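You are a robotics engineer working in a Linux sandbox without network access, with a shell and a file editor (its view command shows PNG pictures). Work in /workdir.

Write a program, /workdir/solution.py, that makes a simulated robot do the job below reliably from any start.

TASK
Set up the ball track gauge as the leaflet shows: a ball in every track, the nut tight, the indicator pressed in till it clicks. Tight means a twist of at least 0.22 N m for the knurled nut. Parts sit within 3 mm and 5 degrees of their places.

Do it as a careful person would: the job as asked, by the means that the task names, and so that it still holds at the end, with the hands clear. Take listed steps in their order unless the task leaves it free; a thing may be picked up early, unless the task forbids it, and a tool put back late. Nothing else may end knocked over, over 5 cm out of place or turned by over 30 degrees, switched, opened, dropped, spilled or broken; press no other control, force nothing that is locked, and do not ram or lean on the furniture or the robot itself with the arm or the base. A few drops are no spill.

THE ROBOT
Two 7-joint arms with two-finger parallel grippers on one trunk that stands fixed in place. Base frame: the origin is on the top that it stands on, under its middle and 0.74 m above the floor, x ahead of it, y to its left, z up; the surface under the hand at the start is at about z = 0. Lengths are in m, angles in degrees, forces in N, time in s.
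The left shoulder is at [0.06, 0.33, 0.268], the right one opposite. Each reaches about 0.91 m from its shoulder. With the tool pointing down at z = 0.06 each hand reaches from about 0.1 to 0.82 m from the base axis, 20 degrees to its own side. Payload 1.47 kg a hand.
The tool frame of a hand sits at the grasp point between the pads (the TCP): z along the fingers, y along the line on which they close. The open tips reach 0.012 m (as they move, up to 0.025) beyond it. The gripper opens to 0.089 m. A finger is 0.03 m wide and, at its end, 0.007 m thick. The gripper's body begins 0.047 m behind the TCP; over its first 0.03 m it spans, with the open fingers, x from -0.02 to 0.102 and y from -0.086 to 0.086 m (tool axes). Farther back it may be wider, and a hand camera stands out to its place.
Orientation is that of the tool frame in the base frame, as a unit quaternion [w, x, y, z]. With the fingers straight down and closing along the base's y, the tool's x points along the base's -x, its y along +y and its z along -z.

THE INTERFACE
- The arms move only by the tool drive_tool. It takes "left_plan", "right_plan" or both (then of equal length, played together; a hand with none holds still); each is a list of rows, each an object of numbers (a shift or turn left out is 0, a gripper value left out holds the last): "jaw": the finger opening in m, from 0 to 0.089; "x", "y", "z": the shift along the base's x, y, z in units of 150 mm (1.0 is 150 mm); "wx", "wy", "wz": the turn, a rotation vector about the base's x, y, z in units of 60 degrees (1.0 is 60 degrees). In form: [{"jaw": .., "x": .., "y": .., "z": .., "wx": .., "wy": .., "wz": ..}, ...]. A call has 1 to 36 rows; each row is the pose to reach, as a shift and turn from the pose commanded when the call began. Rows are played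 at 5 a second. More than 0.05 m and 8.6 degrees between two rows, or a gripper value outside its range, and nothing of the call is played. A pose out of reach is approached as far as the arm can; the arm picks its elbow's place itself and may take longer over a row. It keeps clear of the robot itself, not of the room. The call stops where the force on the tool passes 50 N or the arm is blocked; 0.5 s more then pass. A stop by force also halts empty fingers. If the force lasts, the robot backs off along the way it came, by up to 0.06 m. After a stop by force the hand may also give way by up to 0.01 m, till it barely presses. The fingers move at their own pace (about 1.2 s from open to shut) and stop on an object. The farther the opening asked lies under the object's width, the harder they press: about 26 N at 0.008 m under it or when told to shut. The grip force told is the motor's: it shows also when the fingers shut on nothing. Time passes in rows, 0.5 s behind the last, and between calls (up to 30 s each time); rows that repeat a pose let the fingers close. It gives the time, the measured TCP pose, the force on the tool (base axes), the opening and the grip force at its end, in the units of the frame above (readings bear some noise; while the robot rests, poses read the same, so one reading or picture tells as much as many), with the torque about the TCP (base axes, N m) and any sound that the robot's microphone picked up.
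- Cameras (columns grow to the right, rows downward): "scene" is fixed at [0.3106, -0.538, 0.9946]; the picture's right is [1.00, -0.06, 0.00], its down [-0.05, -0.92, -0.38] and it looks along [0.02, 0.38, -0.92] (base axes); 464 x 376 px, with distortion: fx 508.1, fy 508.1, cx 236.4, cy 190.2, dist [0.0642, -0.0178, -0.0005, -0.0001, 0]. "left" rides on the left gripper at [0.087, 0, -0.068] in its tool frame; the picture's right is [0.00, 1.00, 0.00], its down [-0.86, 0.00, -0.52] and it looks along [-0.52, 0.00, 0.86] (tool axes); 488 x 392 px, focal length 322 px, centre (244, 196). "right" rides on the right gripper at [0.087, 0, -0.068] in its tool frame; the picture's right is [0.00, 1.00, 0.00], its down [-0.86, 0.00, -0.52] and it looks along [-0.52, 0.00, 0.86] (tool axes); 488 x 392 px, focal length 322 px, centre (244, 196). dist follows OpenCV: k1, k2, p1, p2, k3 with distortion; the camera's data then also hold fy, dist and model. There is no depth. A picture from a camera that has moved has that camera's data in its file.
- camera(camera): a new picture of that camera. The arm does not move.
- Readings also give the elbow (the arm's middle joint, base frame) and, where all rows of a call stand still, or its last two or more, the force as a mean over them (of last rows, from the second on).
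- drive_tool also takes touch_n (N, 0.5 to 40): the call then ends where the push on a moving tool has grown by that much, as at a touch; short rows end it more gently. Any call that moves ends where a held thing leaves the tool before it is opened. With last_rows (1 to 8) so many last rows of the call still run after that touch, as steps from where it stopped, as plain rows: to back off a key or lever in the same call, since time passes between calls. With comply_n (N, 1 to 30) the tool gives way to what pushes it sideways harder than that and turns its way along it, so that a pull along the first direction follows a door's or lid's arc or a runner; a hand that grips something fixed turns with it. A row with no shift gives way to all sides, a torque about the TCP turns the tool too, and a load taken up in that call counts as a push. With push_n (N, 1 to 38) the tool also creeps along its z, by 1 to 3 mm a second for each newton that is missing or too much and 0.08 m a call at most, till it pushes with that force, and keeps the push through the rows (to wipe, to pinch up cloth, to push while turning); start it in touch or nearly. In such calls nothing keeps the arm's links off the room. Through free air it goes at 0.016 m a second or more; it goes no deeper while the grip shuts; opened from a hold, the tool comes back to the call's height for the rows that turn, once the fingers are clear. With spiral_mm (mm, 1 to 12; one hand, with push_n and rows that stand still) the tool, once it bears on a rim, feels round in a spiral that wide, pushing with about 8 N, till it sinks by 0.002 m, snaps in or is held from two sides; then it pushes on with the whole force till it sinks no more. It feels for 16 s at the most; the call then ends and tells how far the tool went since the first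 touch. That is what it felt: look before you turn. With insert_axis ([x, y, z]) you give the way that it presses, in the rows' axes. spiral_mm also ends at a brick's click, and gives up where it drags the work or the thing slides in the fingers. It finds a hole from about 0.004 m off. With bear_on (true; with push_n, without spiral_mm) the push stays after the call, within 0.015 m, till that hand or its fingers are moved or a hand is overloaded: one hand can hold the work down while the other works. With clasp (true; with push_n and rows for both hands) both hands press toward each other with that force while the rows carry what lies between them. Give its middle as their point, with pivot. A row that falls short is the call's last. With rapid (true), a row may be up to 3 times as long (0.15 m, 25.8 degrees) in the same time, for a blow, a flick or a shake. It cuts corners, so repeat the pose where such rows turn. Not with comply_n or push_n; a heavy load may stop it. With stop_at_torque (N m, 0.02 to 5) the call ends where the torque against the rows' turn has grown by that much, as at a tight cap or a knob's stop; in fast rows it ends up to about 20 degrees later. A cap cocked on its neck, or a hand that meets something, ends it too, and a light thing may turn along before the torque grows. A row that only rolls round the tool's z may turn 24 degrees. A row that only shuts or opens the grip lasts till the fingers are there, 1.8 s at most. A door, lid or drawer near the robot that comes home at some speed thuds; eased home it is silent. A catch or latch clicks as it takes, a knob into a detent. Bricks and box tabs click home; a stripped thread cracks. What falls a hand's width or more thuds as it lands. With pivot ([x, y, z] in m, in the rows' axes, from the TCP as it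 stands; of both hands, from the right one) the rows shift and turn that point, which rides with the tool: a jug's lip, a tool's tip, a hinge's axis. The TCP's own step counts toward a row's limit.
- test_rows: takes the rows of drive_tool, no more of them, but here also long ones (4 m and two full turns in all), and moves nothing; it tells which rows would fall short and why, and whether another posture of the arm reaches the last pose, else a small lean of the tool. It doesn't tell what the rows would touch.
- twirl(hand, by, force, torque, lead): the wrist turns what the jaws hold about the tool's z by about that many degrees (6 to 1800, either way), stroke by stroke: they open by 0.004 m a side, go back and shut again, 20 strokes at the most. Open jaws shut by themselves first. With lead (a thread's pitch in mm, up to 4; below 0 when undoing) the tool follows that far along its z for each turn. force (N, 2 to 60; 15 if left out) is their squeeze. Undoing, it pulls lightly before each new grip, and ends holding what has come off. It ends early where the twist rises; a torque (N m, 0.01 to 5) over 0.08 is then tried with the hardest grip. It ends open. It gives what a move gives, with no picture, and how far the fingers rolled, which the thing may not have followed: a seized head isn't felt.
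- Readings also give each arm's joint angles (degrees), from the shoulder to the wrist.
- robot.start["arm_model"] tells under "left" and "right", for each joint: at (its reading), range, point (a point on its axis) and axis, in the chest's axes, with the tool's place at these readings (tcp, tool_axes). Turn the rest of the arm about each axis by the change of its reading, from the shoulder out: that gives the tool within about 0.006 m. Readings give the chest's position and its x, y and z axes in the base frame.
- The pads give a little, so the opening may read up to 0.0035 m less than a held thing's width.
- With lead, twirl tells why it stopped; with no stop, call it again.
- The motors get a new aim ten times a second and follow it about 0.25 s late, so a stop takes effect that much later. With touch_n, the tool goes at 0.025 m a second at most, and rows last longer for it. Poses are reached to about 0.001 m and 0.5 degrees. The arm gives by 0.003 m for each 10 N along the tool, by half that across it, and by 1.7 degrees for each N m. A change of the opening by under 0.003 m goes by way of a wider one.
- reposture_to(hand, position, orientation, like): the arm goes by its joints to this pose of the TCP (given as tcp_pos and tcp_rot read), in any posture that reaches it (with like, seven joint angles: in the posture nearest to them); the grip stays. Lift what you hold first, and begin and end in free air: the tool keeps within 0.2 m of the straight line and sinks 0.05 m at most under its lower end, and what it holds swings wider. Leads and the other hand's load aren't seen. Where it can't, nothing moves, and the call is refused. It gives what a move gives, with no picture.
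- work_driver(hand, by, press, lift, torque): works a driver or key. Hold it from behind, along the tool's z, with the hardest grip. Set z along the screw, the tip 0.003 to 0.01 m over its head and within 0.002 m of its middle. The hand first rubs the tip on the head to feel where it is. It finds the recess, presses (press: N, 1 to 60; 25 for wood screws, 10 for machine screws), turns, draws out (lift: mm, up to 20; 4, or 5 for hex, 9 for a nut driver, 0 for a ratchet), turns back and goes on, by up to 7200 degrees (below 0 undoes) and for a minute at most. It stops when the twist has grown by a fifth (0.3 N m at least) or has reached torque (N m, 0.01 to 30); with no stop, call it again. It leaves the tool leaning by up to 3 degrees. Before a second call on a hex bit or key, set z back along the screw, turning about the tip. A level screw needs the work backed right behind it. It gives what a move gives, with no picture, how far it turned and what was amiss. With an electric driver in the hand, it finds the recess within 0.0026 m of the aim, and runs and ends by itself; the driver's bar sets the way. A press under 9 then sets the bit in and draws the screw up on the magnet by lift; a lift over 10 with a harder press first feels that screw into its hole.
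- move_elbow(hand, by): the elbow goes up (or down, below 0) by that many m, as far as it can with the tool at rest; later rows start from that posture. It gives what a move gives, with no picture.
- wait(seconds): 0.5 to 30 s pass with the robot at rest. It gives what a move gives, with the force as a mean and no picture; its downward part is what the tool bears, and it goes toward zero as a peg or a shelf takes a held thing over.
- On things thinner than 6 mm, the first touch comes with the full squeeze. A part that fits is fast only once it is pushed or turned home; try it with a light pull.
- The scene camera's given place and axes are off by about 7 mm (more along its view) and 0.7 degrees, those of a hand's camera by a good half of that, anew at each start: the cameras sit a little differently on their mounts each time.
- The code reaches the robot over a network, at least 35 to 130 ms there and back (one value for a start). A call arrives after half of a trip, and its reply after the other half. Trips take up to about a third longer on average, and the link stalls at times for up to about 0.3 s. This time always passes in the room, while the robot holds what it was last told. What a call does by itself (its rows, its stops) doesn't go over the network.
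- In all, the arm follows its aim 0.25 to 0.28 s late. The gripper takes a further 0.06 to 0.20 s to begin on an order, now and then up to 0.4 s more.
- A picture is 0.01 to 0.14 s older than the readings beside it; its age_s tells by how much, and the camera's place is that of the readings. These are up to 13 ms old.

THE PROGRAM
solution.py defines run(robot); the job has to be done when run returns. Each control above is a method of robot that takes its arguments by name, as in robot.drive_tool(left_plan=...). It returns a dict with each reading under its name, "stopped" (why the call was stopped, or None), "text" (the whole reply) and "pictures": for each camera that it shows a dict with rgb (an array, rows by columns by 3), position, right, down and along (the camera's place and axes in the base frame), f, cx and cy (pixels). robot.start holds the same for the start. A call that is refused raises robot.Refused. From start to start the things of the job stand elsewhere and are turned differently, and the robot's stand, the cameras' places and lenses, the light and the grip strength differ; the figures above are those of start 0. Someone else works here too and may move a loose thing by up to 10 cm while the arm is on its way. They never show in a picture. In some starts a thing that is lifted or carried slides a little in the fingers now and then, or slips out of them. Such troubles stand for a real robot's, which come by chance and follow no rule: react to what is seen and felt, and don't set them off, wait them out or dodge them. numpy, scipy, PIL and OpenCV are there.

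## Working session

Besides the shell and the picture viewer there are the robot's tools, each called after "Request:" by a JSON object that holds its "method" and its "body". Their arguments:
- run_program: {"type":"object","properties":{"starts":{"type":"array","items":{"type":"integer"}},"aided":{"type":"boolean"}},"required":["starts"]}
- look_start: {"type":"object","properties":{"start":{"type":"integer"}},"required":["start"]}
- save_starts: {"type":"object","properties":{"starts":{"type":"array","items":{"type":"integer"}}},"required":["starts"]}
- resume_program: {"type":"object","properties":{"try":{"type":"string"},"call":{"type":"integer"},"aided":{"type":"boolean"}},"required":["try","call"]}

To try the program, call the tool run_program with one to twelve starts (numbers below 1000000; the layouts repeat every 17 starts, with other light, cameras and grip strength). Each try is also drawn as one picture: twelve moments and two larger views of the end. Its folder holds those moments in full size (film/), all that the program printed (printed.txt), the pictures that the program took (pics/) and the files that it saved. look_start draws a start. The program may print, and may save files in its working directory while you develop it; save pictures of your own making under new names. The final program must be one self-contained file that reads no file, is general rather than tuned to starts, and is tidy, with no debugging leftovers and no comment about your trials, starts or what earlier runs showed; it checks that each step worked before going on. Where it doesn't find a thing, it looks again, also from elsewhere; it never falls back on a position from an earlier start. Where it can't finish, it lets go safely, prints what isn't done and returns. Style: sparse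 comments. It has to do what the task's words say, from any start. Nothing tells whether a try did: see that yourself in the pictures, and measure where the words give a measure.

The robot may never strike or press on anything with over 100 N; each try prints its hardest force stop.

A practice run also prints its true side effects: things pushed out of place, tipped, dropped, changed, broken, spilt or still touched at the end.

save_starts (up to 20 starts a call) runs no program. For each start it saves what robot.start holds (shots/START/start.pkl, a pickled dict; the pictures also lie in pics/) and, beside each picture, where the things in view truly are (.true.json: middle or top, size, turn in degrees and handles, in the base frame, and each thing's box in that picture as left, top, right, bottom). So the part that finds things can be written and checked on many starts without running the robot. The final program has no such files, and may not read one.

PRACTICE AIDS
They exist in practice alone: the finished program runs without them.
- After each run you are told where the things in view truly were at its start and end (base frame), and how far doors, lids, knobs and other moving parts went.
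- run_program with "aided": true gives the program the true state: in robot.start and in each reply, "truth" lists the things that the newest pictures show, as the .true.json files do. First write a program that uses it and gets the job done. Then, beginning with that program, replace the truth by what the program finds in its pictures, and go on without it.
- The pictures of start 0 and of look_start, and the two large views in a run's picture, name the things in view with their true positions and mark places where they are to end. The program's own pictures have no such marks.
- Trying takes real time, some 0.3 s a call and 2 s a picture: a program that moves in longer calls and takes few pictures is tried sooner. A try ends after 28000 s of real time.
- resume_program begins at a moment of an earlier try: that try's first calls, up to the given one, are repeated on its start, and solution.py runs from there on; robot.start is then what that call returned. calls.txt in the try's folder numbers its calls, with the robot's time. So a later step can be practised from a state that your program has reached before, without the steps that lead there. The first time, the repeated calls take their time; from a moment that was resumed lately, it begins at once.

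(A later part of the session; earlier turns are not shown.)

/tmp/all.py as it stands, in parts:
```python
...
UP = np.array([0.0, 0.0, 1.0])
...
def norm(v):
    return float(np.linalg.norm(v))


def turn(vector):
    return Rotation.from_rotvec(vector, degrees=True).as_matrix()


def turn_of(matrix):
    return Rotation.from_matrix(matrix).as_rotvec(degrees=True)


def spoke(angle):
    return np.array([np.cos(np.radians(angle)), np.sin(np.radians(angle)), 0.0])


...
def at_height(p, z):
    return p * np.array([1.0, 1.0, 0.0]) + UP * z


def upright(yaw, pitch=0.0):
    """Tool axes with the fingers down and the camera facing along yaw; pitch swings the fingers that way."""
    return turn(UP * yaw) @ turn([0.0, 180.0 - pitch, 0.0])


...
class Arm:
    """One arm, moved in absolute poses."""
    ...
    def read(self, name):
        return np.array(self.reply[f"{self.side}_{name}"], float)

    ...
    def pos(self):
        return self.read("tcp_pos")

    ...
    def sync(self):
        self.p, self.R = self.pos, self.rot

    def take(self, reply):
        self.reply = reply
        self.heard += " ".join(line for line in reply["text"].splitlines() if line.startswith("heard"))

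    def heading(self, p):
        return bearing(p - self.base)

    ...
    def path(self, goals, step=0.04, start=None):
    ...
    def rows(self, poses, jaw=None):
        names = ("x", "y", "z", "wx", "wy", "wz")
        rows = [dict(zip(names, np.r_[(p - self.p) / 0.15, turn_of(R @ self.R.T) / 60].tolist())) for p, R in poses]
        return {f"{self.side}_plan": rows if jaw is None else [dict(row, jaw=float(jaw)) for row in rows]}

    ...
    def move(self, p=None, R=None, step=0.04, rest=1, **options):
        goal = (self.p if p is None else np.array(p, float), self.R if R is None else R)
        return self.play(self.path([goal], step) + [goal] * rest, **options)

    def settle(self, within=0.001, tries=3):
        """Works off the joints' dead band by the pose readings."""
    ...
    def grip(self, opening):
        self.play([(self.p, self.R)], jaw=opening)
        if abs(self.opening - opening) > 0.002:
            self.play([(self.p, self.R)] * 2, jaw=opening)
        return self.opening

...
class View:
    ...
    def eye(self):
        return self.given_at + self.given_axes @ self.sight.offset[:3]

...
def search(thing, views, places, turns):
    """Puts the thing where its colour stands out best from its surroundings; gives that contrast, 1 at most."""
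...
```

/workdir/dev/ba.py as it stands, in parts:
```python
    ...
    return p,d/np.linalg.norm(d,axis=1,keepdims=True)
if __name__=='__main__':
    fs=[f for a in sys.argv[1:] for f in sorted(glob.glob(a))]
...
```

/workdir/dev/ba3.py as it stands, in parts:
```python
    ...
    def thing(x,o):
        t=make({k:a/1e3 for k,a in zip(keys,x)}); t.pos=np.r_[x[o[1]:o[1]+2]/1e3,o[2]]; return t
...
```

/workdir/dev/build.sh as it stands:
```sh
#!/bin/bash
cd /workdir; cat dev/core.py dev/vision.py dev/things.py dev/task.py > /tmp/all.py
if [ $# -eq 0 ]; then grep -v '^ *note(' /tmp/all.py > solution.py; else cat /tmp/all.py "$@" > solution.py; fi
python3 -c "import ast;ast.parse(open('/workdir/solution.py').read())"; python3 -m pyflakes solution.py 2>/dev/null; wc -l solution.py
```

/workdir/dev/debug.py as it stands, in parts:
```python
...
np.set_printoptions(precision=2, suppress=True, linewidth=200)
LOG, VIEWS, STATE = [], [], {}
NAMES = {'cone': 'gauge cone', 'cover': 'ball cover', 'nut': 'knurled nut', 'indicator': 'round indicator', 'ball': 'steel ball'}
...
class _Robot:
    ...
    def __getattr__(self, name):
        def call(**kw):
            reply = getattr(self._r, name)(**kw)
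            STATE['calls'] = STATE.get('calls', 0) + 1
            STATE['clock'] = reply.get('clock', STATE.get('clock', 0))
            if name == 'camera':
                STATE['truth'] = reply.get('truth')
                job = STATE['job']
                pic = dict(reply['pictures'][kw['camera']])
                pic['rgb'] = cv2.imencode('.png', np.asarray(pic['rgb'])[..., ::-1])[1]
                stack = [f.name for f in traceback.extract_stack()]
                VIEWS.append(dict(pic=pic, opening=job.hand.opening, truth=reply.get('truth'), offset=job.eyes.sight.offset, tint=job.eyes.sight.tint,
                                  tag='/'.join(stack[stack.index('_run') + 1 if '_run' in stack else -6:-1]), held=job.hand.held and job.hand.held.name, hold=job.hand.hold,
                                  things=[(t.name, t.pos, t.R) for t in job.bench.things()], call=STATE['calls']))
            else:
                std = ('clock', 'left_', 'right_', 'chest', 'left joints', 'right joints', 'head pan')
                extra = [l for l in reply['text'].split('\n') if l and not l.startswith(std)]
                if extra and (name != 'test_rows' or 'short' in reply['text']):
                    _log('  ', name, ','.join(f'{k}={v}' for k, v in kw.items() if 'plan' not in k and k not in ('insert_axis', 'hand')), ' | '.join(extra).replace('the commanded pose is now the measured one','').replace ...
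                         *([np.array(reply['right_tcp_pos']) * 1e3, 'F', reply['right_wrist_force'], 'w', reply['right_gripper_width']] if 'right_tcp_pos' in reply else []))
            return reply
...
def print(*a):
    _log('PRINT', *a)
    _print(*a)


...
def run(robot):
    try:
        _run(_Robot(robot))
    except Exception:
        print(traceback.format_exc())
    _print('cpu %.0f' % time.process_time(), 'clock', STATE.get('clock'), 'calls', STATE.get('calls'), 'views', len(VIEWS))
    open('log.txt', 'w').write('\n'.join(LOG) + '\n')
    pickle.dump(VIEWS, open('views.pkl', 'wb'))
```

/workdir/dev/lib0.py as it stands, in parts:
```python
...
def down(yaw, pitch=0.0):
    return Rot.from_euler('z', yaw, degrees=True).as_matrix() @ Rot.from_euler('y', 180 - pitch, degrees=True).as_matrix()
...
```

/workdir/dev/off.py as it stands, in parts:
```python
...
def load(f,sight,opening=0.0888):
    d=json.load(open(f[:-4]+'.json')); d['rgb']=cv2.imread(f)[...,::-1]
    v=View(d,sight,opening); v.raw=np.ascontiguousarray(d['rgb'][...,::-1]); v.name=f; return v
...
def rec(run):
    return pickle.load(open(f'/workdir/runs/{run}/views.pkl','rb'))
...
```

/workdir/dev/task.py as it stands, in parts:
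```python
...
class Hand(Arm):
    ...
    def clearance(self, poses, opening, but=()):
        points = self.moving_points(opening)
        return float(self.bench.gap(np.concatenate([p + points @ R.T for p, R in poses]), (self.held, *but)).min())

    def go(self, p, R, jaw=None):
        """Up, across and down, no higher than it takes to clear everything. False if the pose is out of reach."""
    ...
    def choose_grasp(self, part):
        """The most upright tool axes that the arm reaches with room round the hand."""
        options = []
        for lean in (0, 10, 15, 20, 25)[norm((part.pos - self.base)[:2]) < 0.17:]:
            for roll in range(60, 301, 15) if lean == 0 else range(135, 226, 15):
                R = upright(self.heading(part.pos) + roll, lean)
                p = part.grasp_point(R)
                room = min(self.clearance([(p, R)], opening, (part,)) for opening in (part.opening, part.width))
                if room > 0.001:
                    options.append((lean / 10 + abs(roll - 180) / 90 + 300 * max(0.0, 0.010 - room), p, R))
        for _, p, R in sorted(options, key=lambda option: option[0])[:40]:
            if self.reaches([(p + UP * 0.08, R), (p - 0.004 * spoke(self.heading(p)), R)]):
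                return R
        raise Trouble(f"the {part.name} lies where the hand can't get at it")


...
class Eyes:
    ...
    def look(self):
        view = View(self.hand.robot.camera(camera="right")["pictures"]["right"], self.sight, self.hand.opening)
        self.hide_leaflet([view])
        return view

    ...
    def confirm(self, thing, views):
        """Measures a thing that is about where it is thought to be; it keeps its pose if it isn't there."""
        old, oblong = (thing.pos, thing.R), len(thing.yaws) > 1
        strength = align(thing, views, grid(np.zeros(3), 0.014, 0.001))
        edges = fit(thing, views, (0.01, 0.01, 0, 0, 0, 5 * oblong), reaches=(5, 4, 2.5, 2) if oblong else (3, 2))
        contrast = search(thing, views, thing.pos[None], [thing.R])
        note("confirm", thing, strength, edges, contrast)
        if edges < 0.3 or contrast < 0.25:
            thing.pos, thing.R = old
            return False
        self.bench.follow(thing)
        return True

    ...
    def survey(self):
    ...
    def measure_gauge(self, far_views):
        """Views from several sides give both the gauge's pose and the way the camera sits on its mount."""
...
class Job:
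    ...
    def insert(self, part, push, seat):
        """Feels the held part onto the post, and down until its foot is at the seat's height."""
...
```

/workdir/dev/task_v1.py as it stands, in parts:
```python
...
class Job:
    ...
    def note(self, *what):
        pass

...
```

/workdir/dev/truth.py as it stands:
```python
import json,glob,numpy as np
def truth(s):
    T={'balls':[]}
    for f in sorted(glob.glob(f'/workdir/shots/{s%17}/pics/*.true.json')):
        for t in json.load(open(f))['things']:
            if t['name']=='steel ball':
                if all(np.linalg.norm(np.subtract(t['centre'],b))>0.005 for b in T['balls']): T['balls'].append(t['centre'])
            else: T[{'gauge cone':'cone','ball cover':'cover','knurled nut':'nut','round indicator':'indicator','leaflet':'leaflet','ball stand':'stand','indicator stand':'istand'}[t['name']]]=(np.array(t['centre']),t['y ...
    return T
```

View /workdir/view/a.png

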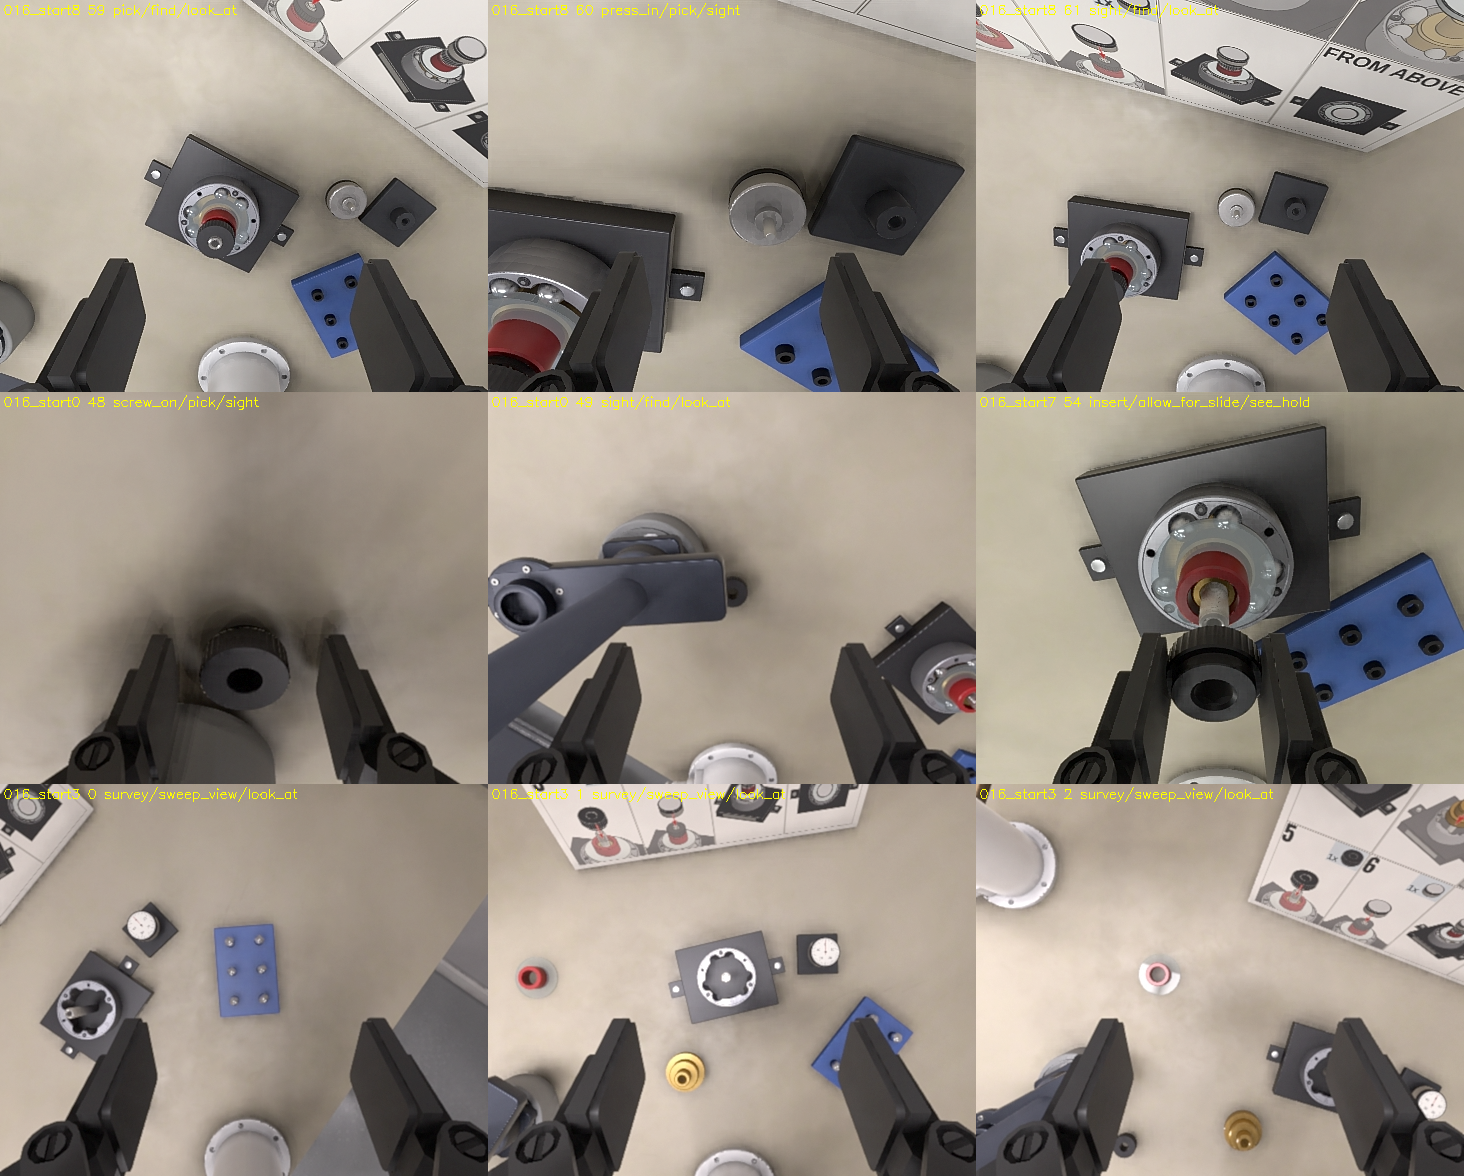

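```bash
cd /workdir
python3 - <<'E'
import pickle,numpy as np,glob
s=pickle.load(open('/workdir/shots/3/start.pkl','rb'))
for k,v in s['arm_model'].items(): print(k,v if not isinstance(v,dict) else '\n'.join(f'  {a}: {b}' for a,b in v.items()))
print([k for k in s if k not in('text','pictures','arm_model')])
import sys; sys.path.insert(0,'/workdir/dev')
from truth import truth
for i in range(17):
    T=truth(i); b=np.array([.06,-.33])
    print(i,' '.join('%s(h%.0f r%.2f)'%(n,np.degrees(np.arctan2(*(T[n][0][:2]-b)[::-1])),np.linalg.norm(T[n][0][:2]-b)) for n in('cone','cover','nut','indicator','stand') if n in T))
E
tail -5 runs/016_start9/calls.txt | cut -c1-250
```

```text
left   at: [50.27, -5.66, 3.94, 98.69, 0.39, 86.97, -125.82]
  range: [[-175.0, 175.0], [-116.0, 118.0], [-175.0, 175.0], [-3.0, 181.0], [-175.0, 175.0], [-95.0, 178.0], [-175.0, 175.0]]
  point: [[0.06, 0.33, 0.0], [0.06, 0.33, 0.0], [0.0415, 0.3522, 0.2916], [0.0721, 0.3098, 0.2968], [0.2743, 0.0289, 0.356], [0.2743, 0.0289, 0.356], [0.3187, -0.0327, 0.259]]
  axis: [[0.0, 0.0, -1.0], [0.769, 0.6392, 0.0], [0.0631, -0.0759, -0.9951], [0.811, 0.5851, 0.0068], [-0.5846, 0.8096, 0.0531], [0.8108, 0.5854, 0.0001], [0.0, -0.0002, 1.0]]
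  slides: [False, False, False, False, False, False, False]
  tcp: [0.3187, -0.0327, 0.1092]
  tool_axes: [[-1.0, -0.0002, 0.0], [-0.0002, 1.0, 0.0002], [0.0, 0.0002, -1.0]]
right   at: [-55.67, -20.22, 30.63, 115.83, 10.23, 81.92, 151.92]
  range: [[-175.0, 175.0], [-116.0, 118.0], [-175.0, 175.0], [-3.0, 181.0], [-175.0, 175.0], [-95.0, 178.0], [-175.0, 175.0]]
  point: [[0.06, -0.33, 0.0], [0.06, -0.33, 0.0], [0.0029, -0.2464, 0.275], [0.0489, -0.2663, 0.2906], [0.364, -0.4188, 0.3178], [0.364, -0.4188, 0.3178], [0.431, -0.4546, 0.2207]]
  axis: [[0.0, 0.0, 1.0], [0.8258, 0.564, 0.0], [-0.1949, 0.2854, 0.9384], [0.441, 0.8801, -0.1761], [0.8735, -0.4659, -0.1411], [0.4706, 0.8823, -0.0002], [-0.0006, 0.0001, -1.0]]
  slides: [False, False, False, False, False, False, False]
  tcp: [0.431, -0.4546, 0.0709]
  tool_axes: [[-1.0, -0.0002, 0.0006], [-0.0002, 1.0, 0.0001], [-0.0006, 0.0001, -1.0]]
['stopped', 'clock', 'left_tcp_pos', 'left_tcp_rot', 'left_wrist_force', 'left_moment', 'left_gripper_width', 'left_grip_force', 'left_joint angles', 'left_elbow', 'right_tcp_pos', 'right_tcp_rot', 'right_wrist_force', 'right_moment', 'right_gripper_width', 'right_grip_force', 'right_joint angles', 'right_elbow', 'chest position', 'chest axes']
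0 cone(h64 r0.34) cover(h70 r0.48) nut(h87 r0.29) indicator(h21 r0.42) stand(h-5 r0.36)
1 cone(h77 r0.26) cover(h81 r0.42) nut(h86 r0.16) indicator(h7 r0.43) stand(h-8 r0.30)
2 cone(h66 r0.25) cover(h60 r0.41) nut(h84 r0.29) indicator(h-11 r0.30)
3 cone(h54 r0.19) cover(h75 r0.43) nut(h103 r0.22) indicator(h13 r0.37) stand(h-10 r0.28)
4 cover(h75 r0.43) nut(h69 r0.26) indicator(h16 r0.39) stand(h-3 r0.32)
5 cover(h55 r0.52) indicator(h9 r0.26) stand(h-34 r0.18)
6 cover(h53 r0.54) nut(h70 r0.47) indicator(h2 r0.31) stand(h-30 r0.22)
7 cone(h57 r0.16) cover(h76 r0.42) nut(h61 r0.28) indicator(h22 r0.47) stand(h10 r0.26)
8 cone(h60 r0.32) cover(h49 r0.54) nut(h76 r0.41) indicator(h-6 r0.30)
9 cone(h60 r0.22) cover(h61 r0.39) nut(h78 r0.41) indicator(h3 r0.30)
10 cone(h56 r0.17) cover(h56 r0.41) nut(h85 r0.29) indicator(h17 r0.47) stand(h-5 r0.29)
11 cone(h51 r0.18) cover(h81 r0.36) indicator(h14 r0.46) stand(h-2 r0.26)
12 cone(h65 r0.24) cover(h74 r0.45) nut(h58 r0.33) indicator(h3 r0.45) stand(h-5 r0.25)
13 cone(h61 r0.32) cover(h74 r0.43) nut(h85 r0.40) indicator(h-9 r0.35)
14 cone(h71 r0.26) cover(h54 r0.54) nut(h48 r0.40) indicator(h-1 r0.31) stand(h-31 r0.22)
15 cone(h69 r0.21) cover(h58 r0.50) nut(h64 r0.39) indicator(h2 r0.31) stand(h-13 r0.18)
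16 cone(h72 r0.21) cover(h80 r0.56) nut(h79 r0.42) indicator(h25 r0.39) stand(h35 r0.19)
182 303.4 s camera
183 306.8 s drive_tool
184 308.0 s drive_tool
185 308.1 s camera
186 310.9 s drive_tool
```

```bash
cd /workdir; cat > /tmp/a.py <<'E'
exec(open('/workdir/dev/off.py').read())
R=rec('016_start3')
for t in R[-1]['things']: print(t[0],t[1]*1e3)
E
python3 /tmp/a.py; tail -4 runs/016_start3/log.txt | cut -c1-250; tail -4 runs/016_start3/calls.txt;  grep -c test_rows runs/016_start3/calls.txt
```

```text
gauge [ 323.12 -152.35    0.  ]
leaflet [547.85  22.38 132.5 ]
ball stand [ 338.29 -378.01    0.  ]
cone [ 323.12 -152.35   18.  ]
cover [ 325.14 -152.99   47.1 ]
nut [  20.68 -105.16    0.  ]
indicator [ 429.91 -249.24   14.  ]
indicator stand [ 429.91 -249.24    0.  ]
gauge's ears [ 323.12 -152.35    0.  ]
mast [0. 0. 0.]
 272.4 c144 v45    drive_tool push_n=10,spiral_mm=3 went: [0.0016, -0.0014, -0.0003] | stopped in row 2 (): it sank and bears again, or is held from two sides;  [ 325.4 -153.2   78.6] F [-1.0, 1.2, 0.6] w 0.03
 272.4 c144 v45 inserted cover [ 325.1 -153.    47.1] err[  3.2  -1.1 -57.6] [ 2.02 -0.64 -0.4 ] 
 275.4 c147 v46 on post cover [ 324.  -153.1   47.5] err[-0.   0.9 -0.2] 0.72 [ 0.88 -0.78  0.  ]
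 275.4 c147 v46 PRINT Stopped because the nut lies where the hand can't get at it. Not done: the nut, the indicator.
145 273.6 s drive_tool
146 275.4 s drive_tool
147 275.6 s camera
148 278.1 s drive_tool
8
```

View /workdir/runs/016_start3/film.png

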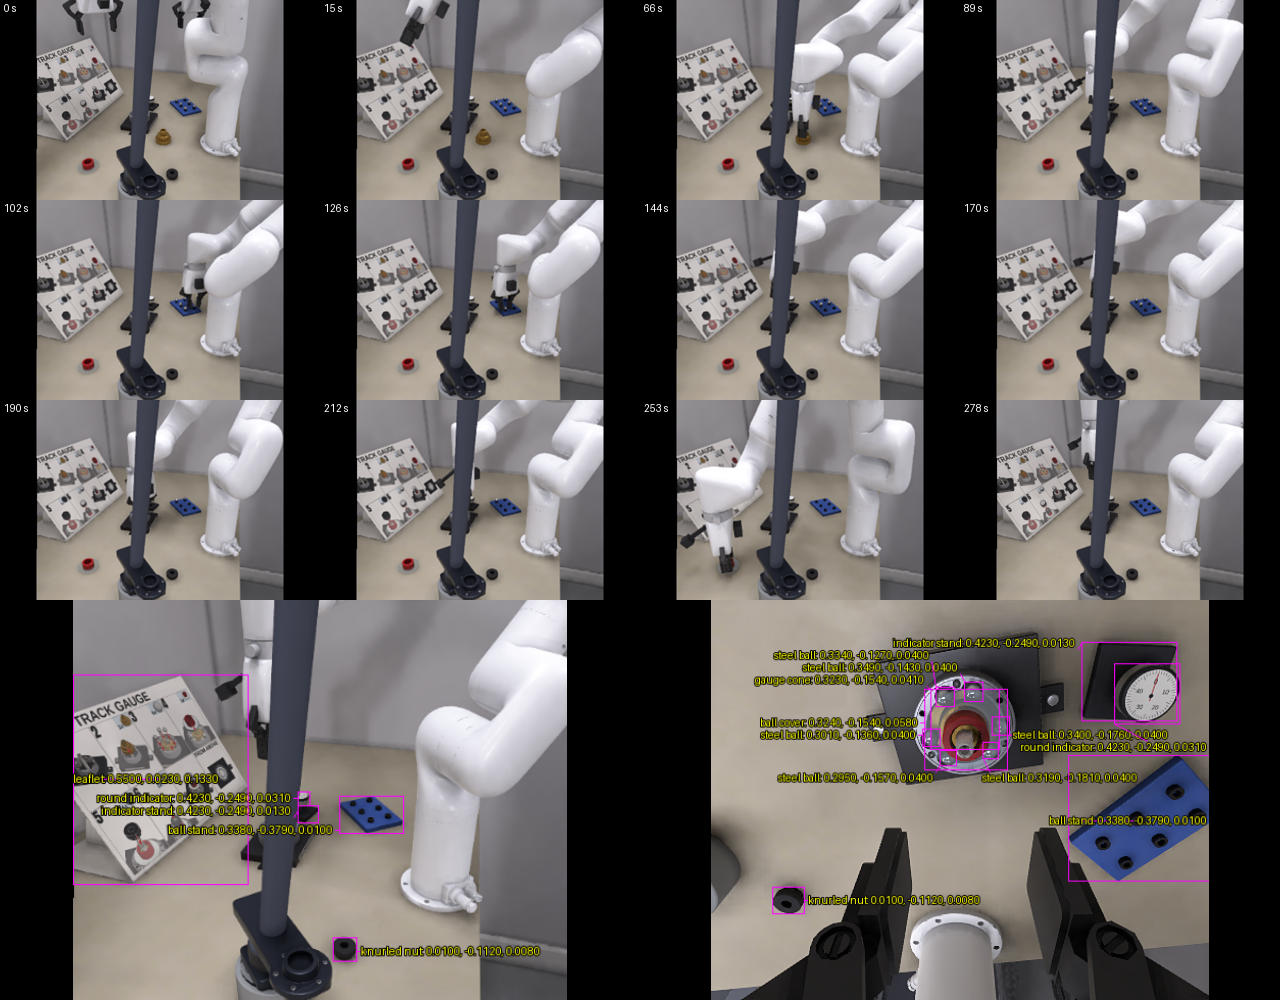

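```bash
cd /workdir; cat > dev/kin.py <<'E'
exec(open('/workdir/dev/off.py').read())
from scipy.optimize import least_squares
S0=pickle.load(open('/workdir/shots/3/start.pkl','rb'))
def fk(side,q,links=False):
    m=S0['arm_model'][side]; R=np.eye(3); t=np.zeros(3); pts=[]
    for a,p,d in zip(m['axis'],m['point'],np.subtract(q,m['at'])):
        a=np.array(a)/norm(a); p=np.array(p); pts.append(R@p+t+UP*.268)
        Q=turn(a*d); t=R@(p-Q@p)+t; R=R@Q
    out=R@np.array(m['tcp'])+t+UP*.268, R@np.array(m['tool_axes']).T
    return (out+(np.array(pts),)) if links else out
def ik(side,p,R,like):
    m=S0['arm_model'][side]; lo,hi=np.array(m['range']).T
    def f(q):
        a,B=fk(side,q); return np.r_[(a-p)*1e3,turn_of(B@R.T)*3,(q-like)*.01]
    r=least_squares(f,np.clip(like,lo+1,hi-1),bounds=(lo,hi)); return r.x,norm(r.fun[:6])
if __name__=='__main__':
    for H in ([.25,0,.2],[.28,.0,.22],[.3,0,.25]):
      H=np.array(H)
      for side,s in (('right',1),('left',-1)):
        for roll in (0,45,-45,90,-90):
            R=upright(-90*s,-90)@turn(UP*roll)
            q,e=ik(side,H,R,np.array([20,0,0,40,0,0,0.]))
            print(H,side,roll,'z',R[:,2].round(),'x',R[:,0].round(1),q.round(),round(e,1),fk(side,q,True)[2][[3,4,6]].ravel())
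E
python3 dev/kin.py
```

```text
[0.25 0.   0.2 ] right 0 z [-0.  1. -0.] x [-0.  0.  1.] [  29.  -12.   -3.  171.  115.   80. -162.] 0.0 [ 0.05 -0.34  0.57  0.23 -0.25  0.27  0.25 -0.15  0.2 ]
[0.25 0.   0.2 ] right 45 z [-0.  1. -0.] x [0.7 0.  0.7] [  31.  -12.   -4.  171.  115.   80. -117.] 0.0 [ 0.06 -0.34  0.57  0.23 -0.25  0.27  0.25 -0.15  0.2 ]
[0.25 0.   0.2 ] right -45 z [-0.  1. -0.] x [-0.7 -0.   0.7] [ -43.  -57.   88.  177.  152.  121. -175.] 0.0 [-0.08 -0.13  0.43  0.19 -0.25  0.25  0.25 -0.15  0.2 ]
[0.25 0.   0.2 ] right 90 z [-0.  1. -0.] x [1. 0. 0.] [ 32. -12.  -6. 171. 115.  80. -72.] 0.0 [ 0.06 -0.34  0.57  0.23 -0.25  0.27  0.25 -0.15  0.2 ]
[0.25 0.   0.2 ] right -90 z [-0.  1. -0.] x [-1. -0.  0.] [  22.   35.    4.  161.  -66.  -95. -106.] 0.0 [ 0.26 -0.25  0.48  0.23 -0.25  0.13  0.25 -0.15  0.2 ]
[0.25 0.   0.2 ] left 0 z [-0. -1. -0.] x [-0. -0.  1.] [  29.  -12.   -3.  171.  115.   80. -162.] 0.0 [0.06 0.34 0.57 0.23 0.25 0.27 0.25 0.15 0.2 ]
[0.25 0.   0.2 ] left 45 z [-0. -1. -0.] x [-0.7  0.   0.7] [ -43.  -57.   88.  177.  152.  121. -175.] 0.0 [-0.08  0.13  0.43  0.19  0.25  0.25  0.25  0.15  0.2 ]
[0.25 0.   0.2 ] left -45 z [-0. -1. -0.] x [ 0.7 -0.   0.7] [  31.  -12.   -4.  171.  115.   80. -117.] 0.0 [0.06 0.34 0.57 0.23 0.25 0.27 0.25 0.15 0.2 ]
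[0.25 0.   0.2 ] left 90 z [-0. -1. -0.] x [-1.  0.  0.] [  22.   35.    4.  161.  -66.  -95. -106.] 0.0 [0.26 0.25 0.48 0.23 0.25 0.13 0.25 0.15 0.2 ]
[0.25 0.   0.2 ] left -90 z [-0. -1. -0.] x [ 1. -0.  0.] [ 32. -12.  -6. 171. 115.  80. -72.] 0.0 [0.06 0.34 0.57 0.23 0.25 0.27 0.25 0.15 0.2 ]
[0.28 0.   0.22] right 0 z [-0.  1. -0.] x [-0.  0.  1.] [  29.  -12.   -5.  167.  111.   79. -157.] 0.0 [ 0.05 -0.34  0.57  0.25 -0.25  0.29  0.28 -0.15  0.22]
[0.28 0.   0.22] right 45 z [-0.  1. -0.] x [0.7 0.  0.7] [  30.  -12.   -6.  167.  111.   79. -112.] 0.0 [ 0.05 -0.34  0.57  0.25 -0.25  0.29  0.28 -0.15  0.22]
[0.28 0.   0.22] right -45 z [-0.  1. -0.] x [-0.7 -0.   0.7] [ -49.  -55.   82.  172.  142.  122. -175.] 0.0 [-0.06 -0.12  0.44  0.22 -0.25  0.27  0.28 -0.15  0.22]
[0.28 0.   0.22] right 90 z [-0.  1. -0.] x [1. 0. 0.] [ 32. -12.  -8. 167. 111.  79. -67.] 0.0 [ 0.05 -0.34  0.57  0.25 -0.25  0.29  0.28 -0.15  0.22]
[0.28 0.   0.22] right -90 z [-0.  1. -0.] x [-1. -0.  0.] [ 19.  30.   2. 157. -69. -92. -97.] 0.0 [ 0.24 -0.27  0.49  0.27 -0.25  0.14  0.28 -0.15  0.22]
[0.28 0.   0.22] left 0 z [-0. -1. -0.] x [-0. -0.  1.] [  29.  -12.   -5.  167.  111.   79. -157.] 0.0 [0.05 0.34 0.57 0.25 0.25 0.29 0.28 0.15 0.22]
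[0.28 0.   0.22] left 45 z [-0. -1. -0.] x [-0.7  0.   0.7] [ -49.  -56.   82.  172.  143.  122. -175.] 0.0 [-0.06  0.12  0.44  0.22  0.25  0.27  0.28  0.15  0.22]
[0.28 0.   0.22] left -45 z [-0. -1. -0.] x [ 0.7 -0.   0.7] [  30.  -12.   -6.  167.  111.   79. -112.] 0.0 [0.05 0.34 0.57 0.25 0.25 0.29 0.28 0.15 0.22]
[0.28 0.   0.22] left 90 z [-0. -1. -0.] x [-1.  0.  0.] [ 19.  30.   2. 157. -69. -91. -97.] 0.0 [0.24 0.27 0.49 0.27 0.25 0.14 0.28 0.15 0.22]
[0.28 0.   0.22] left -90 z [-0. -1. -0.] x [ 1. -0.  0.] [ 32. -12.  -8. 167. 111.  79. -67.] 0.0 [0.05 0.34 0.57 0.25 0.25 0.29 0.28 0.15 0.22]
[0.3  0.   0.25] right 0 z [-0.  1. -0.] x [-0.  0.  1.] [  31.  -16.   -8.  164.  109.   76. -150.] 0.0 [ 0.04 -0.35  0.56  0.26 -0.25  0.32  0.3  -0.15  0.25]
[0.3  0.   0.25] right 45 z [-0.  1. -0.] x [0.7 0.  0.7] [  32.  -16.  -10.  164.  108.   76. -106.] 0.0 [ 0.04 -0.35  0.56  0.26 -0.25  0.32  0.3  -0.15  0.25]
[0.3  0.   0.25] right -45 z [-0.  1. -0.] x [-0.7 -0.   0.7] [ -49.  -51.   72.  168.  133.  118. -175.] 0.0 [-0.05 -0.13  0.47  0.24 -0.25  0.3   0.3  -0.15  0.25]
[0.3  0.   0.25] right 90 z [-0.  1. -0.] x [1. 0. 0.] [ 34. -16. -11. 164. 108.  75. -61.] 0.0 [ 0.04 -0.36  0.56  0.26 -0.25  0.32  0.3  -0.15  0.25]
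[0.3  0.   0.25] right -90 z [-0.  1. -0.] x [-1. -0.  0.] [ 17.  24.   2. 154. -71. -89. -89.] 0.0 [ 0.22 -0.28  0.51  0.3  -0.25  0.17  0.3  -0.15  0.25]
[0.3  0.   0.25] left 0 z [-0. -1. -0.] x [-0. -0.  1.] [  31.  -16.   -8.  164.  109.   76. -150.] 0.0 [0.04 0.35 0.56 0.26 0.25 0.32 0.3  0.15 0.25]
[0.3  0.   0.25] left 45 z [-0. -1. -0.] x [-0.7  0.   0.7] [ -49.  -51.   72.  168.  133.  118. -175.] 0.0 [-0.05  0.13  0.47  0.24  0.25  0.3   0.3   0.15  0.25]
[0.3  0.   0.25] left -45 z [-0. -1. -0.] x [ 0.7 -0.   0.7] [  32.  -16.  -10.  164.  108.   76. -106.] 0.0 [0.04 0.35 0.56 0.26 0.25 0.32 0.3  0.15 0.25]
[0.3  0.   0.25] left 90 z [-0. -1. -0.] x [-1.  0.  0.] [ 17.  24.   2. 154. -71. -89. -89.] 0.0 [0.22 0.28 0.51 0.3  0.25 0.17 0.3  0.15 0.25]
[0.3  0.   0.25] left -90 z [-0. -1. -0.] x [ 1. -0.  0.] [ 34. -16. -11. 164. 108.  75. -61.] 0.0 [0.04 0.36 0.56 0.26 0.25 0.32 0.3  0.15 0.25]
```

```bash
cd /workdir; python3 - <<'E'
p='/workdir/dev/debug.py'; s=open(p).read()
s=s.replace("""                if extra and (name""","""                if 'right_joint angles' in reply:
                    STATE['q'] = reply['right_joint angles']
                    JOINTS.append((STATE['calls'], name, reply['right_tcp_pos'], reply['right_joint angles'], reply['left_joint angles']))
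                if extra and (name""")
s=s.replace("LOG, VIEWS, STATE = [], [], {}","LOG, VIEWS, STATE, JOINTS = [], [], {}, []")
s=s.replace("    pickle.dump(VIEWS, open('views.pkl', 'wb'))","    pickle.dump(VIEWS, open('views.pkl', 'wb'))\n    pickle.dump(JOINTS, open('joints.pkl', 'wb'))")
s=s.replace("""*([np.array(reply['right_tcp_pos']) * 1e3, 'F', reply['right_wrist_force'], 'w', reply['right_gripper_width']] if 'right_tcp_pos' in reply else []))""",
"""*([side, np.array(reply[side + '_tcp_pos']) * 1e3, 'F', reply[side + '_wrist_force'], 'w', str(reply[side + '_gripper_width'])] if 'right_tcp_pos' in reply else []))""")
s=s.replace("            STATE['calls'] = STATE.get('calls', 0) + 1\n","            STATE['calls'] = STATE.get('calls', 0) + 1\n            side = 'left' if 'left_plan' in kw or kw.get('hand') == 'left' else 'right'\n")
open(p,'w').write(s)
E
cat > dev/x1.py <<'E'


def _run(robot):
    job = Job(robot); hand, eyes, bench = job.hand, job.eyes, job.bench
    left = Arm(robot, "left")
    left.move(left.base + 0.22 * spoke(-45) + 0.64 * UP, rest=0)
    def q(tag, arm=hand): print(tag, arm.pos.round(3), arm.read("joint angles").round(), 'F', arm.read('wrist_force'))
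    eyes.measure_gauge(eyes.survey()); q('measured')
    t0 = STATE['clock']
    hand.go(np.array([0.27, -0.187, 0.2]), upright(34 + 180)); q('over gauge')
    hand.take(robot.reposture_to(hand="right", position=hand.pos.tolist(), orientation=hand.read("tcp_rot").tolist(), like=[34, -10, 0, 90, 0, 90, 0])); hand.sync(); q('repostured')
    print('took', STATE['clock'] - t0)
    def test(p, roll, lean=0):
        p = np.array(p); R = upright(hand.heading(p) + roll, lean)
        poses = hand.path([(at_height(p, 0.15), R), (p, R)]); poses = poses[::-1][::-(-len(poses) // 36)][::-1]
        print(p, roll, len(poses), robot.test_rows(**hand.rows(poses))["text"][:230].replace('\n', ' '))
    for roll in (20, 45, 90, 135, 180, 225, 270, 315, 340): test([0.010, -0.112, 0.03], roll)
    for y in (-0.09, -0.07, -0.05): test([0.010, y, 0.03], 30)
    for x in (0.12, 0.10, 0.08, 0.06): test([x, 0.0, 0.03], 180)
    H = np.array([0.28, 0.0, 0.22])
    Rr, Rl = upright(-90, -90), upright(90, -90) @ turn(UP * -90)
    hand.grip(0.0335)
    print(hand.move(H - Rr[:, 2] * 0.022, Rr)); hand.settle(); q('right at handover'); print((hand.pos - hand.p) * 1e3, turn_of(hand.rot @ Rr.T))
    print(Rl.round(1))
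    print(left.move(H - Rl[:, 2] * 0.07, Rl, jaw=0.055)); q('left near', left)
    print(left.move(H - Rl[:, 2] * 0.016, Rl, step=0.005, touch_n=4)); left.settle(); q('left at', left); print((left.pos - left.p) * 1e3, turn_of(left.rot @ Rl.T))
    left.grip(0.0335); q('left closed', left)
    eyes.look()
    hand.grip(0.055)
    print(hand.move(hand.p - Rr[:, 2] * 0.06, step=0.01))
    print(hand.move(hand.base + 0.28 * spoke(-40) + 0.3 * UP, upright(-40 + 180))); q('right parked')
    g = bench.gauge.pos
    print(left.move(g + UP * 0.2, upright(left.heading(g) + 180))); q('left over gauge', left)
    print(left.move(g + UP * 0.125)); left.settle(); q('left on gauge', left)
E
dev/build.sh dev/debug.py dev/x1.py
```

```text
1031 solution.py
```

Request:
{"method": "run_program", "body": {"starts": [3], "aided": true}}

```text
start 3: the program ran to its end; ended at 106 s after 47 calls; force stops 0; side effects: none; picture: runs/017_start3/film.png
truly, at the start (base frame, m): gauge cone middle [0.174, -0.175, 0.023], turned -151.0 degrees; steel ball middle [0.294, -0.396, 0.025], turned -96.0 degrees; steel ball middle [0.336, -0.4, 0.025], turned -96.0 degrees; steel ball middle [0.378, -0.404, 0.025], turned -96.0 degrees; steel ball middle [0.299, -0.354, 0.025], turned -96.0 degrees; steel ball middle [0.34, -0.358, 0.025], turned -96.0 degrees; steel ball middle [0.382, -0.362, 0.025], turned -96.0 degrees; ball cover middle [0.173, 0.087, 0.011], turned -137.0 degrees; knurled nut middle [0.01, -0.112, 0.008], turned -102.0 degrees; round indicator middle [0.423, -0.249, 0.031], turned -57.0 degrees; ball stand middle [0.338, -0.379, 0.01], turned -6.0 degrees; leaflet middle [0.55, 0.023, 0.133], turned -49.0 degrees; indicator stand middle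 [0.423, -0.249, 0.013], turned -57.0 degrees
truly, at the end (base frame, m): gauge cone middle [0.174, -0.175, 0.023], turned -151.0 degrees; steel ball middle [0.294, -0.396, 0.025], turned -96.0 degrees; steel ball middle [0.336, -0.4, 0.025], turned -96.0 degrees; steel ball middle [0.378, -0.404, 0.025], turned -96.0 degrees; steel ball middle [0.299, -0.354, 0.025], turned -96.0 degrees; steel ball middle [0.34, -0.358, 0.025], turned -96.0 degrees; steel ball middle [0.382, -0.362, 0.025], turned -96.0 degrees; ball cover middle [0.173, 0.087, 0.011], turned -137.0 degrees; knurled nut middle [0.01, -0.112, 0.008], turned -102.0 degrees; round indicator middle [0.423, -0.249, 0.031], turned -57.0 degrees; indicator stand middle [0.423, -0.249, 0.013], turned -57.0 degrees; ball stand middle [0.338, -0.379, 0.01], turned -6.0 degrees; leaflet middle [0.55, 0.023, 0.133], turned -49.0 degrees
s body; short by 0.006 m and 0.0 degrees; no clear posture reaches the last pose from here; it does with the tool turned by [8.0, 13.0, 0.0] degrees about t
[ 0.01 -0.11  0.03] 315 36 right hand would fall short: row 30, 34, 35, 36 (row 30: the arm would meet the robot's body; short by 0.007 m and 275.0 degrees; no clear posture reaches the last pose from here; it does with the tool turned by [-8.0, -13.0, 0.0]
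[ 0.01 -0.11  0.03] 340 20 right hand would fall short: row 18, 19, 20 (row 18: the arm would meet the robot's body; short by 0.006 m and 5.0 degrees; another posture of the arm reaches the last pose)
[ 0.01 -0.09  0.03] 30 20 every row is in reach
[ 0.01 -0.07  0.03] 30 20 right hand would fall short: row 19, 20 (row 19: the arm would meet the robot's body; short by 0.029 m and 0.0 degrees; no clear posture reaches the last pose from here)
[ 0.01 -0.05  0.03] 30 20 right hand would fall short: row 17, 18, 19, 20 (row 17: the arm would meet the robot's body; short by 0.011 m and 3.0 degrees; no clear posture reaches the last pose from here)
[0.12 0.   0.03] 180 13 every row is in reach
[0.1  0.   0.03] 180 14 right hand would fall short: row 14 (row 14: the arm would meet the robot's body; short by 0.031 m and 0.0 degrees; no clear posture reaches the last pose from here)
[0.08 0.   0.03] 180 15 right hand would fall short: row 13, 14, 15 (row 13: the arm would meet the robot's body; short by 0.015 m and 0.0 degrees; no clear posture reaches the last pose from here)
[0.06 0.   0.03] 180 15 right hand would fall short: row 12, 13, 14, 15 (row 12: the arm would meet the robot's body; short by 0.014 m and 2.0 degrees; no clear posture reaches the last pose from here)
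True
right at handover [ 0.28 -0.02  0.22] [ -10.  -16.   28.  169.  109.   89. -154.] F [-0.6  0.6  0.2]
[-0.2 -0.2  0.7] [ 0.   -0.11 -0.11]
[[ 1. -0. -0.]
 [-0. -0. -1.]
 [ 0.  1. -0.]]
True
left near [0.28 0.07 0.22] [ 26. -17. -23. 170.  92.  82. -65.] F [-0.5 -0.1  0.6]
True
left at [0.28 0.02 0.22] [ 34. -14. -14. 168. 107.  78. -66.] F [-0.1 -0.4  0.5]
[-0.3 -0.1  0.5] [0.08 0.16 0.32]
left closed [0.28 0.02 0.22] [ 34. -14. -15. 168. 106.  78. -66.] F [-0.9 -0.1  0.5]
True
True
right parked [ 0.28 -0.51  0.3 ] [-83. -47.  29. 138.  21.  86. -24.] F [0.  0.8 0.2]
True
left over gauge [ 0.32 -0.15  0.2 ] [ 43.  17.  21. 101.  -7.  63.   5.] F [0.  0.6 0. ]
True
left on gauge [ 0.32 -0.15  0.13] [ 44.  23.  20. 106. -10.  52.   7.] F [0.  0.  0.4]
cpu 35 clock 105.9 calls 47 views 7
```

```bash
cd /workdir; head -14 runs/017_start3/printed.txt | cut -c1-260; python3 - <<'E'
import pickle,numpy as np
for j in pickle.load(open('/workdir/runs/017_start3/joints.pkl','rb'))[:12]: print(j[0],j[1],j[2],np.round(j[3]))
E
cut -c1-60 runs/017_start3/calls.txt | head -18 | tr '\n' ';'
```

```text
measured [ 0.32 -0.13  0.15] [ 32. -21.   6. 152.   3.  49. -73.] F [-0.4 -0.1  0.2]
over gauge [ 0.27 -0.19  0.2 ] [ 17. -46.  15. 158.  12.  67. -11.] F [0.1 0.4 0.1]
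repostured [ 0.27 -0.19  0.2 ] [-26. -68.  46. 155.  42.  86. -42.] F [ 0.5  0.  -0.3]
took 6.0
[ 0.01 -0.11  0.03] 20 21 every row is in reach
[ 0.01 -0.11  0.03] 45 18 every row is in reach
[ 0.01 -0.11  0.03] 90 12 right hand would fall short: row 12 (row 12: the arm would meet the robot's body; short by 0.007 m and 0.0 degrees; no clear posture reaches the last pose from here; it does with the tool turned by [15.0, 3.0, 0.0] degrees about t
[ 0.01 -0.11  0.03] 135 12 every row is in reach
[ 0.01 -0.11  0.03] 180 18 right hand would fall short: row 15, 16, 17, 18 (row 15: the arm would meet the robot's body; short by 0.008 m and 2.0 degrees; no clear posture reaches the last pose from here; it does with the tool turned by [8.0, 13.0, 0.0] deg
[ 0.01 -0.11  0.03] 225 24 every row is in reach
[ 0.01 -0.11  0.03] 270 30 right hand would fall short: row 30 (row 30: the arm would meet the robot's body; short by 0.006 m and 0.0 degrees; no clear posture reaches the last pose from here; it does with the tool turned by [8.0, 13.0, 0.0] degrees about t
[ 0.01 -0.11  0.03] 315 36 right hand would fall short: row 30, 34, 35, 36 (row 30: the arm would meet the robot's body; short by 0.007 m and 275.0 degrees; no clear posture reaches the last pose from here; it does with the tool turned by [-8.0, -13.0, 0.0]
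[ 0.01 -0.11  0.03] 340 20 right hand would fall short: row 18, 19, 20 (row 18: the arm would meet the robot's body; short by 0.006 m and 5.0 degrees; another posture of the arm reaches the last pose)
[ 0.01 -0.09  0.03] 30 20 every row is in reach
1 drive_tool [0.4313, -0.4543, 0.339] [-56. -20.  31. 116.  10.  82. 152.]
2 drive_tool [0.2975, -0.3734, 0.3755] [ -4. -73.  -2. 151.  -5.  73.  11.]
3 drive_tool [0.2936, -0.3712, 0.3777] [ -2. -76.  -3. 152.  -7.  73.   7.]
5 drive_tool [0.298, -0.1813, 0.3766] [ 24. -66.   4. 150.   7.  65.  -7.]
7 drive_tool [0.238, 0.0072, 0.3775] [ 41. -45.  15. 140.  18.  54. -14.]
9 drive_tool [0.3418, -0.144, 0.191] [ 22. -34.  11. 156.   9.  45.  -7.]
11 drive_tool [0.3497, -0.1713, 0.15] [  3. -23.  26. 151.  13.  51.  60.]
13 drive_tool [0.3203, -0.1259, 0.1497] [ 32. -21.   6. 152.   3.  49. -73.]
15 drive_tool [0.2699, -0.1877, 0.1992] [ 17. -46.  15. 158.  12.  67. -11.]
16 reposture_to [0.2703, -0.1882, 0.1991] [-26. -68.  46. 155.  42.  86. -42.]
33 drive_tool [0.2696, -0.1879, 0.1992] [-26. -68.  46. 155.  42.  86. -42.]
34 drive_tool [0.2798, -0.0222, 0.2207] [ -10.  -16.   28.  169.  109.   89. -154.]
1 2.5 s drive_tool;2 8.5 s drive_tool;3 9.7 s drive_tool;4 9.8 s camera;5 12.7 s drive_tool;6 12.9 s camera;7 15.3 s drive_tool;8 15.4 s camera;9 48.3 s drive_tool;10 48.4 s camera;11 51.9 s drive_tool;12 52.0 s camera;13 57.3 s drive_tool;14 57.4 s camera;15 61.6 s drive_tool;16 63.3 s reposture_to;17 63.4 s test_rows;18 63.5 s test_rows;
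```

View /workdir/runs/017_start3/film.png

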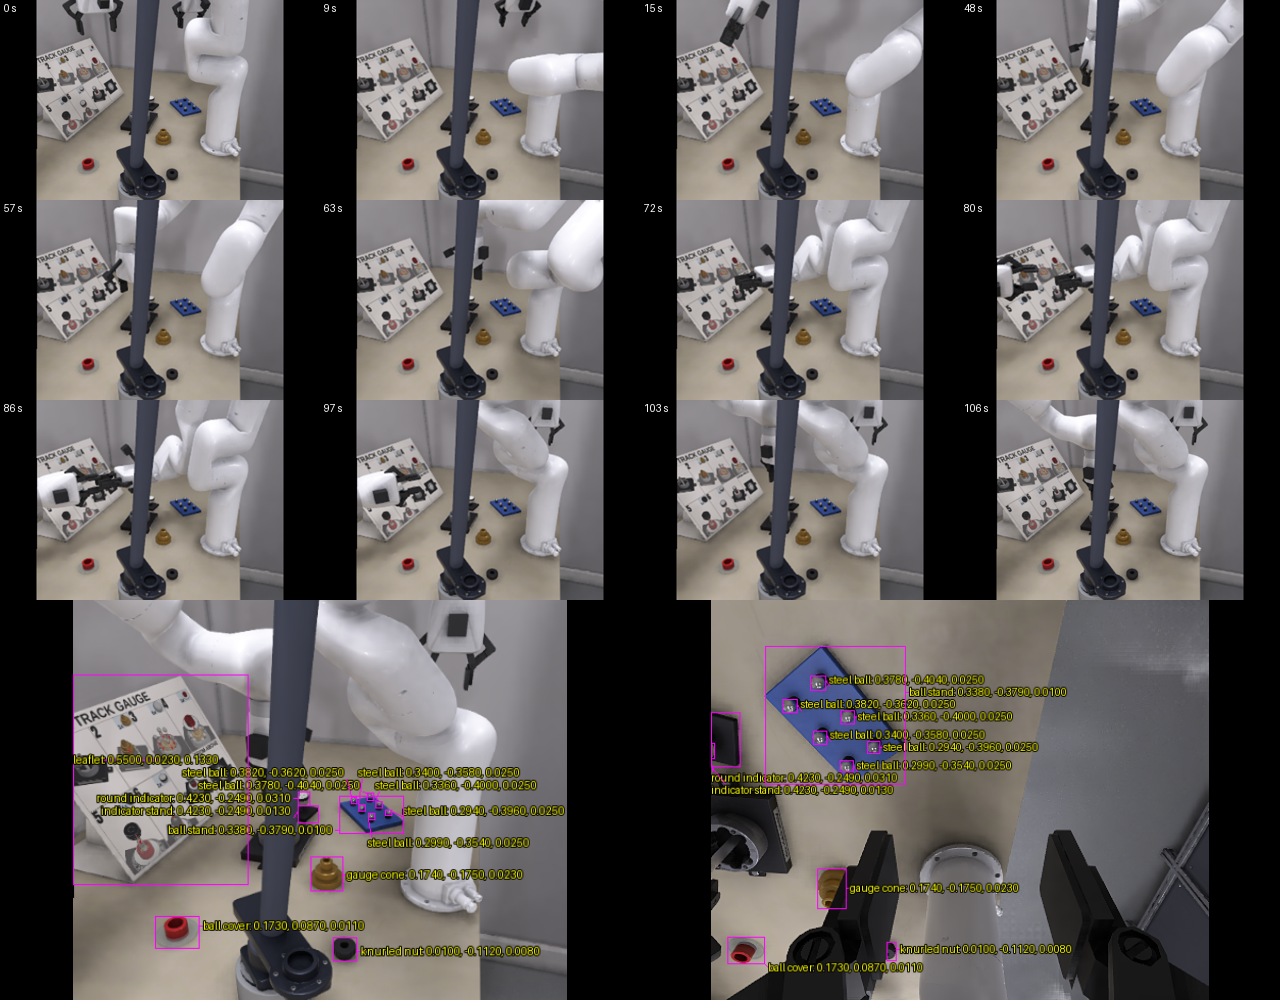

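```bash
cd /workdir; python3 - <<'E'
import glob,re,numpy as np,collections
D=collections.defaultdict(list)
for f in glob.glob('runs/01[56]_*/log.txt'):
    for l in open(f):
        m=re.search(r' v(\d+) confirm (\D+?) \[.* ([-\d.]+) ([-\d.]+) ([-\d.]+)$',l.strip())
        if m and not('start8' in f and int(m[1])>58): D[m[2],int(m[1])>5].append([float(x) for x in m.groups()[2:]])
for k,v in sorted(D.items()): v=np.array(v); print(k,len(v),'min',v.min(0),'med',np.median(v,0),'minsum',(v[:,0]+v[:,1]).min().round(2))
E
python3 - <<'E'
p='/workdir/dev/task.py'; s=open(p).read()
s=s.replace("(self.held, *but)).min())","(self.held, self.bench.mast, *but)).min())")
s=s.replace("""        contrast = search(thing, views, thing.pos[None], [thing.R])
        note("confirm", thing, strength, edges, contrast)
        if edges < 0.3 or contrast < 0.25:""","""        note("confirm", thing, strength, edges)
        if strength + edges < 0.8:""")
s=s.replace("range(60, 301, 15) if lean == 0","range(30, 331, 15) if lean == 0")
open(p,'w').write(s)
E
dev/build.sh dev/debug.py
```

```text
('ball stand', False) 10 min [0.43 0.58 0.75] med [0.495 0.66  0.825] minsum 1.05
('ball stand', True) 124 min [0.49 0.63 0.33] med [0.66 0.81 0.63] minsum 1.14
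('cone', False) 10 min [0.5  0.66 0.76] med [0.58 0.76 0.84] minsum 1.21
('cone', True) 20 min [0.58 0.63 0.57] med [0.62  0.735 0.685] minsum 1.21
('cover', False) 10 min [0.44 0.48 0.68] med [0.535 0.58  0.865] minsum 0.92
('cover', True) 18 min [0.57 0.64 0.47] med [0.665 0.765 0.715] minsum 1.21
('gauge', False) 10 min [0.55 0.63 0.62] med [0.585 0.805 0.675] minsum 1.2
('indicator', False) 10 min [0.66 0.47 0.77] med [0.76  0.565 0.85 ] minsum 1.23
('indicator', True) 8 min [0.77 0.88 0.31] med [0.805 0.94  0.525] minsum 1.66
('leaflet', False) 10 min [0.44 0.5  0.68] med [0.565 0.83  0.705] minsum 0.98
('nut', False) 10 min [0.51 0.62 0.56] med [0.7  0.81 0.8 ] minsum 1.13
('nut', True) 64 min [ 0.47  0.56 -0.01] med [0.67 0.79 0.74] minsum 1.07
996 solution.py
```

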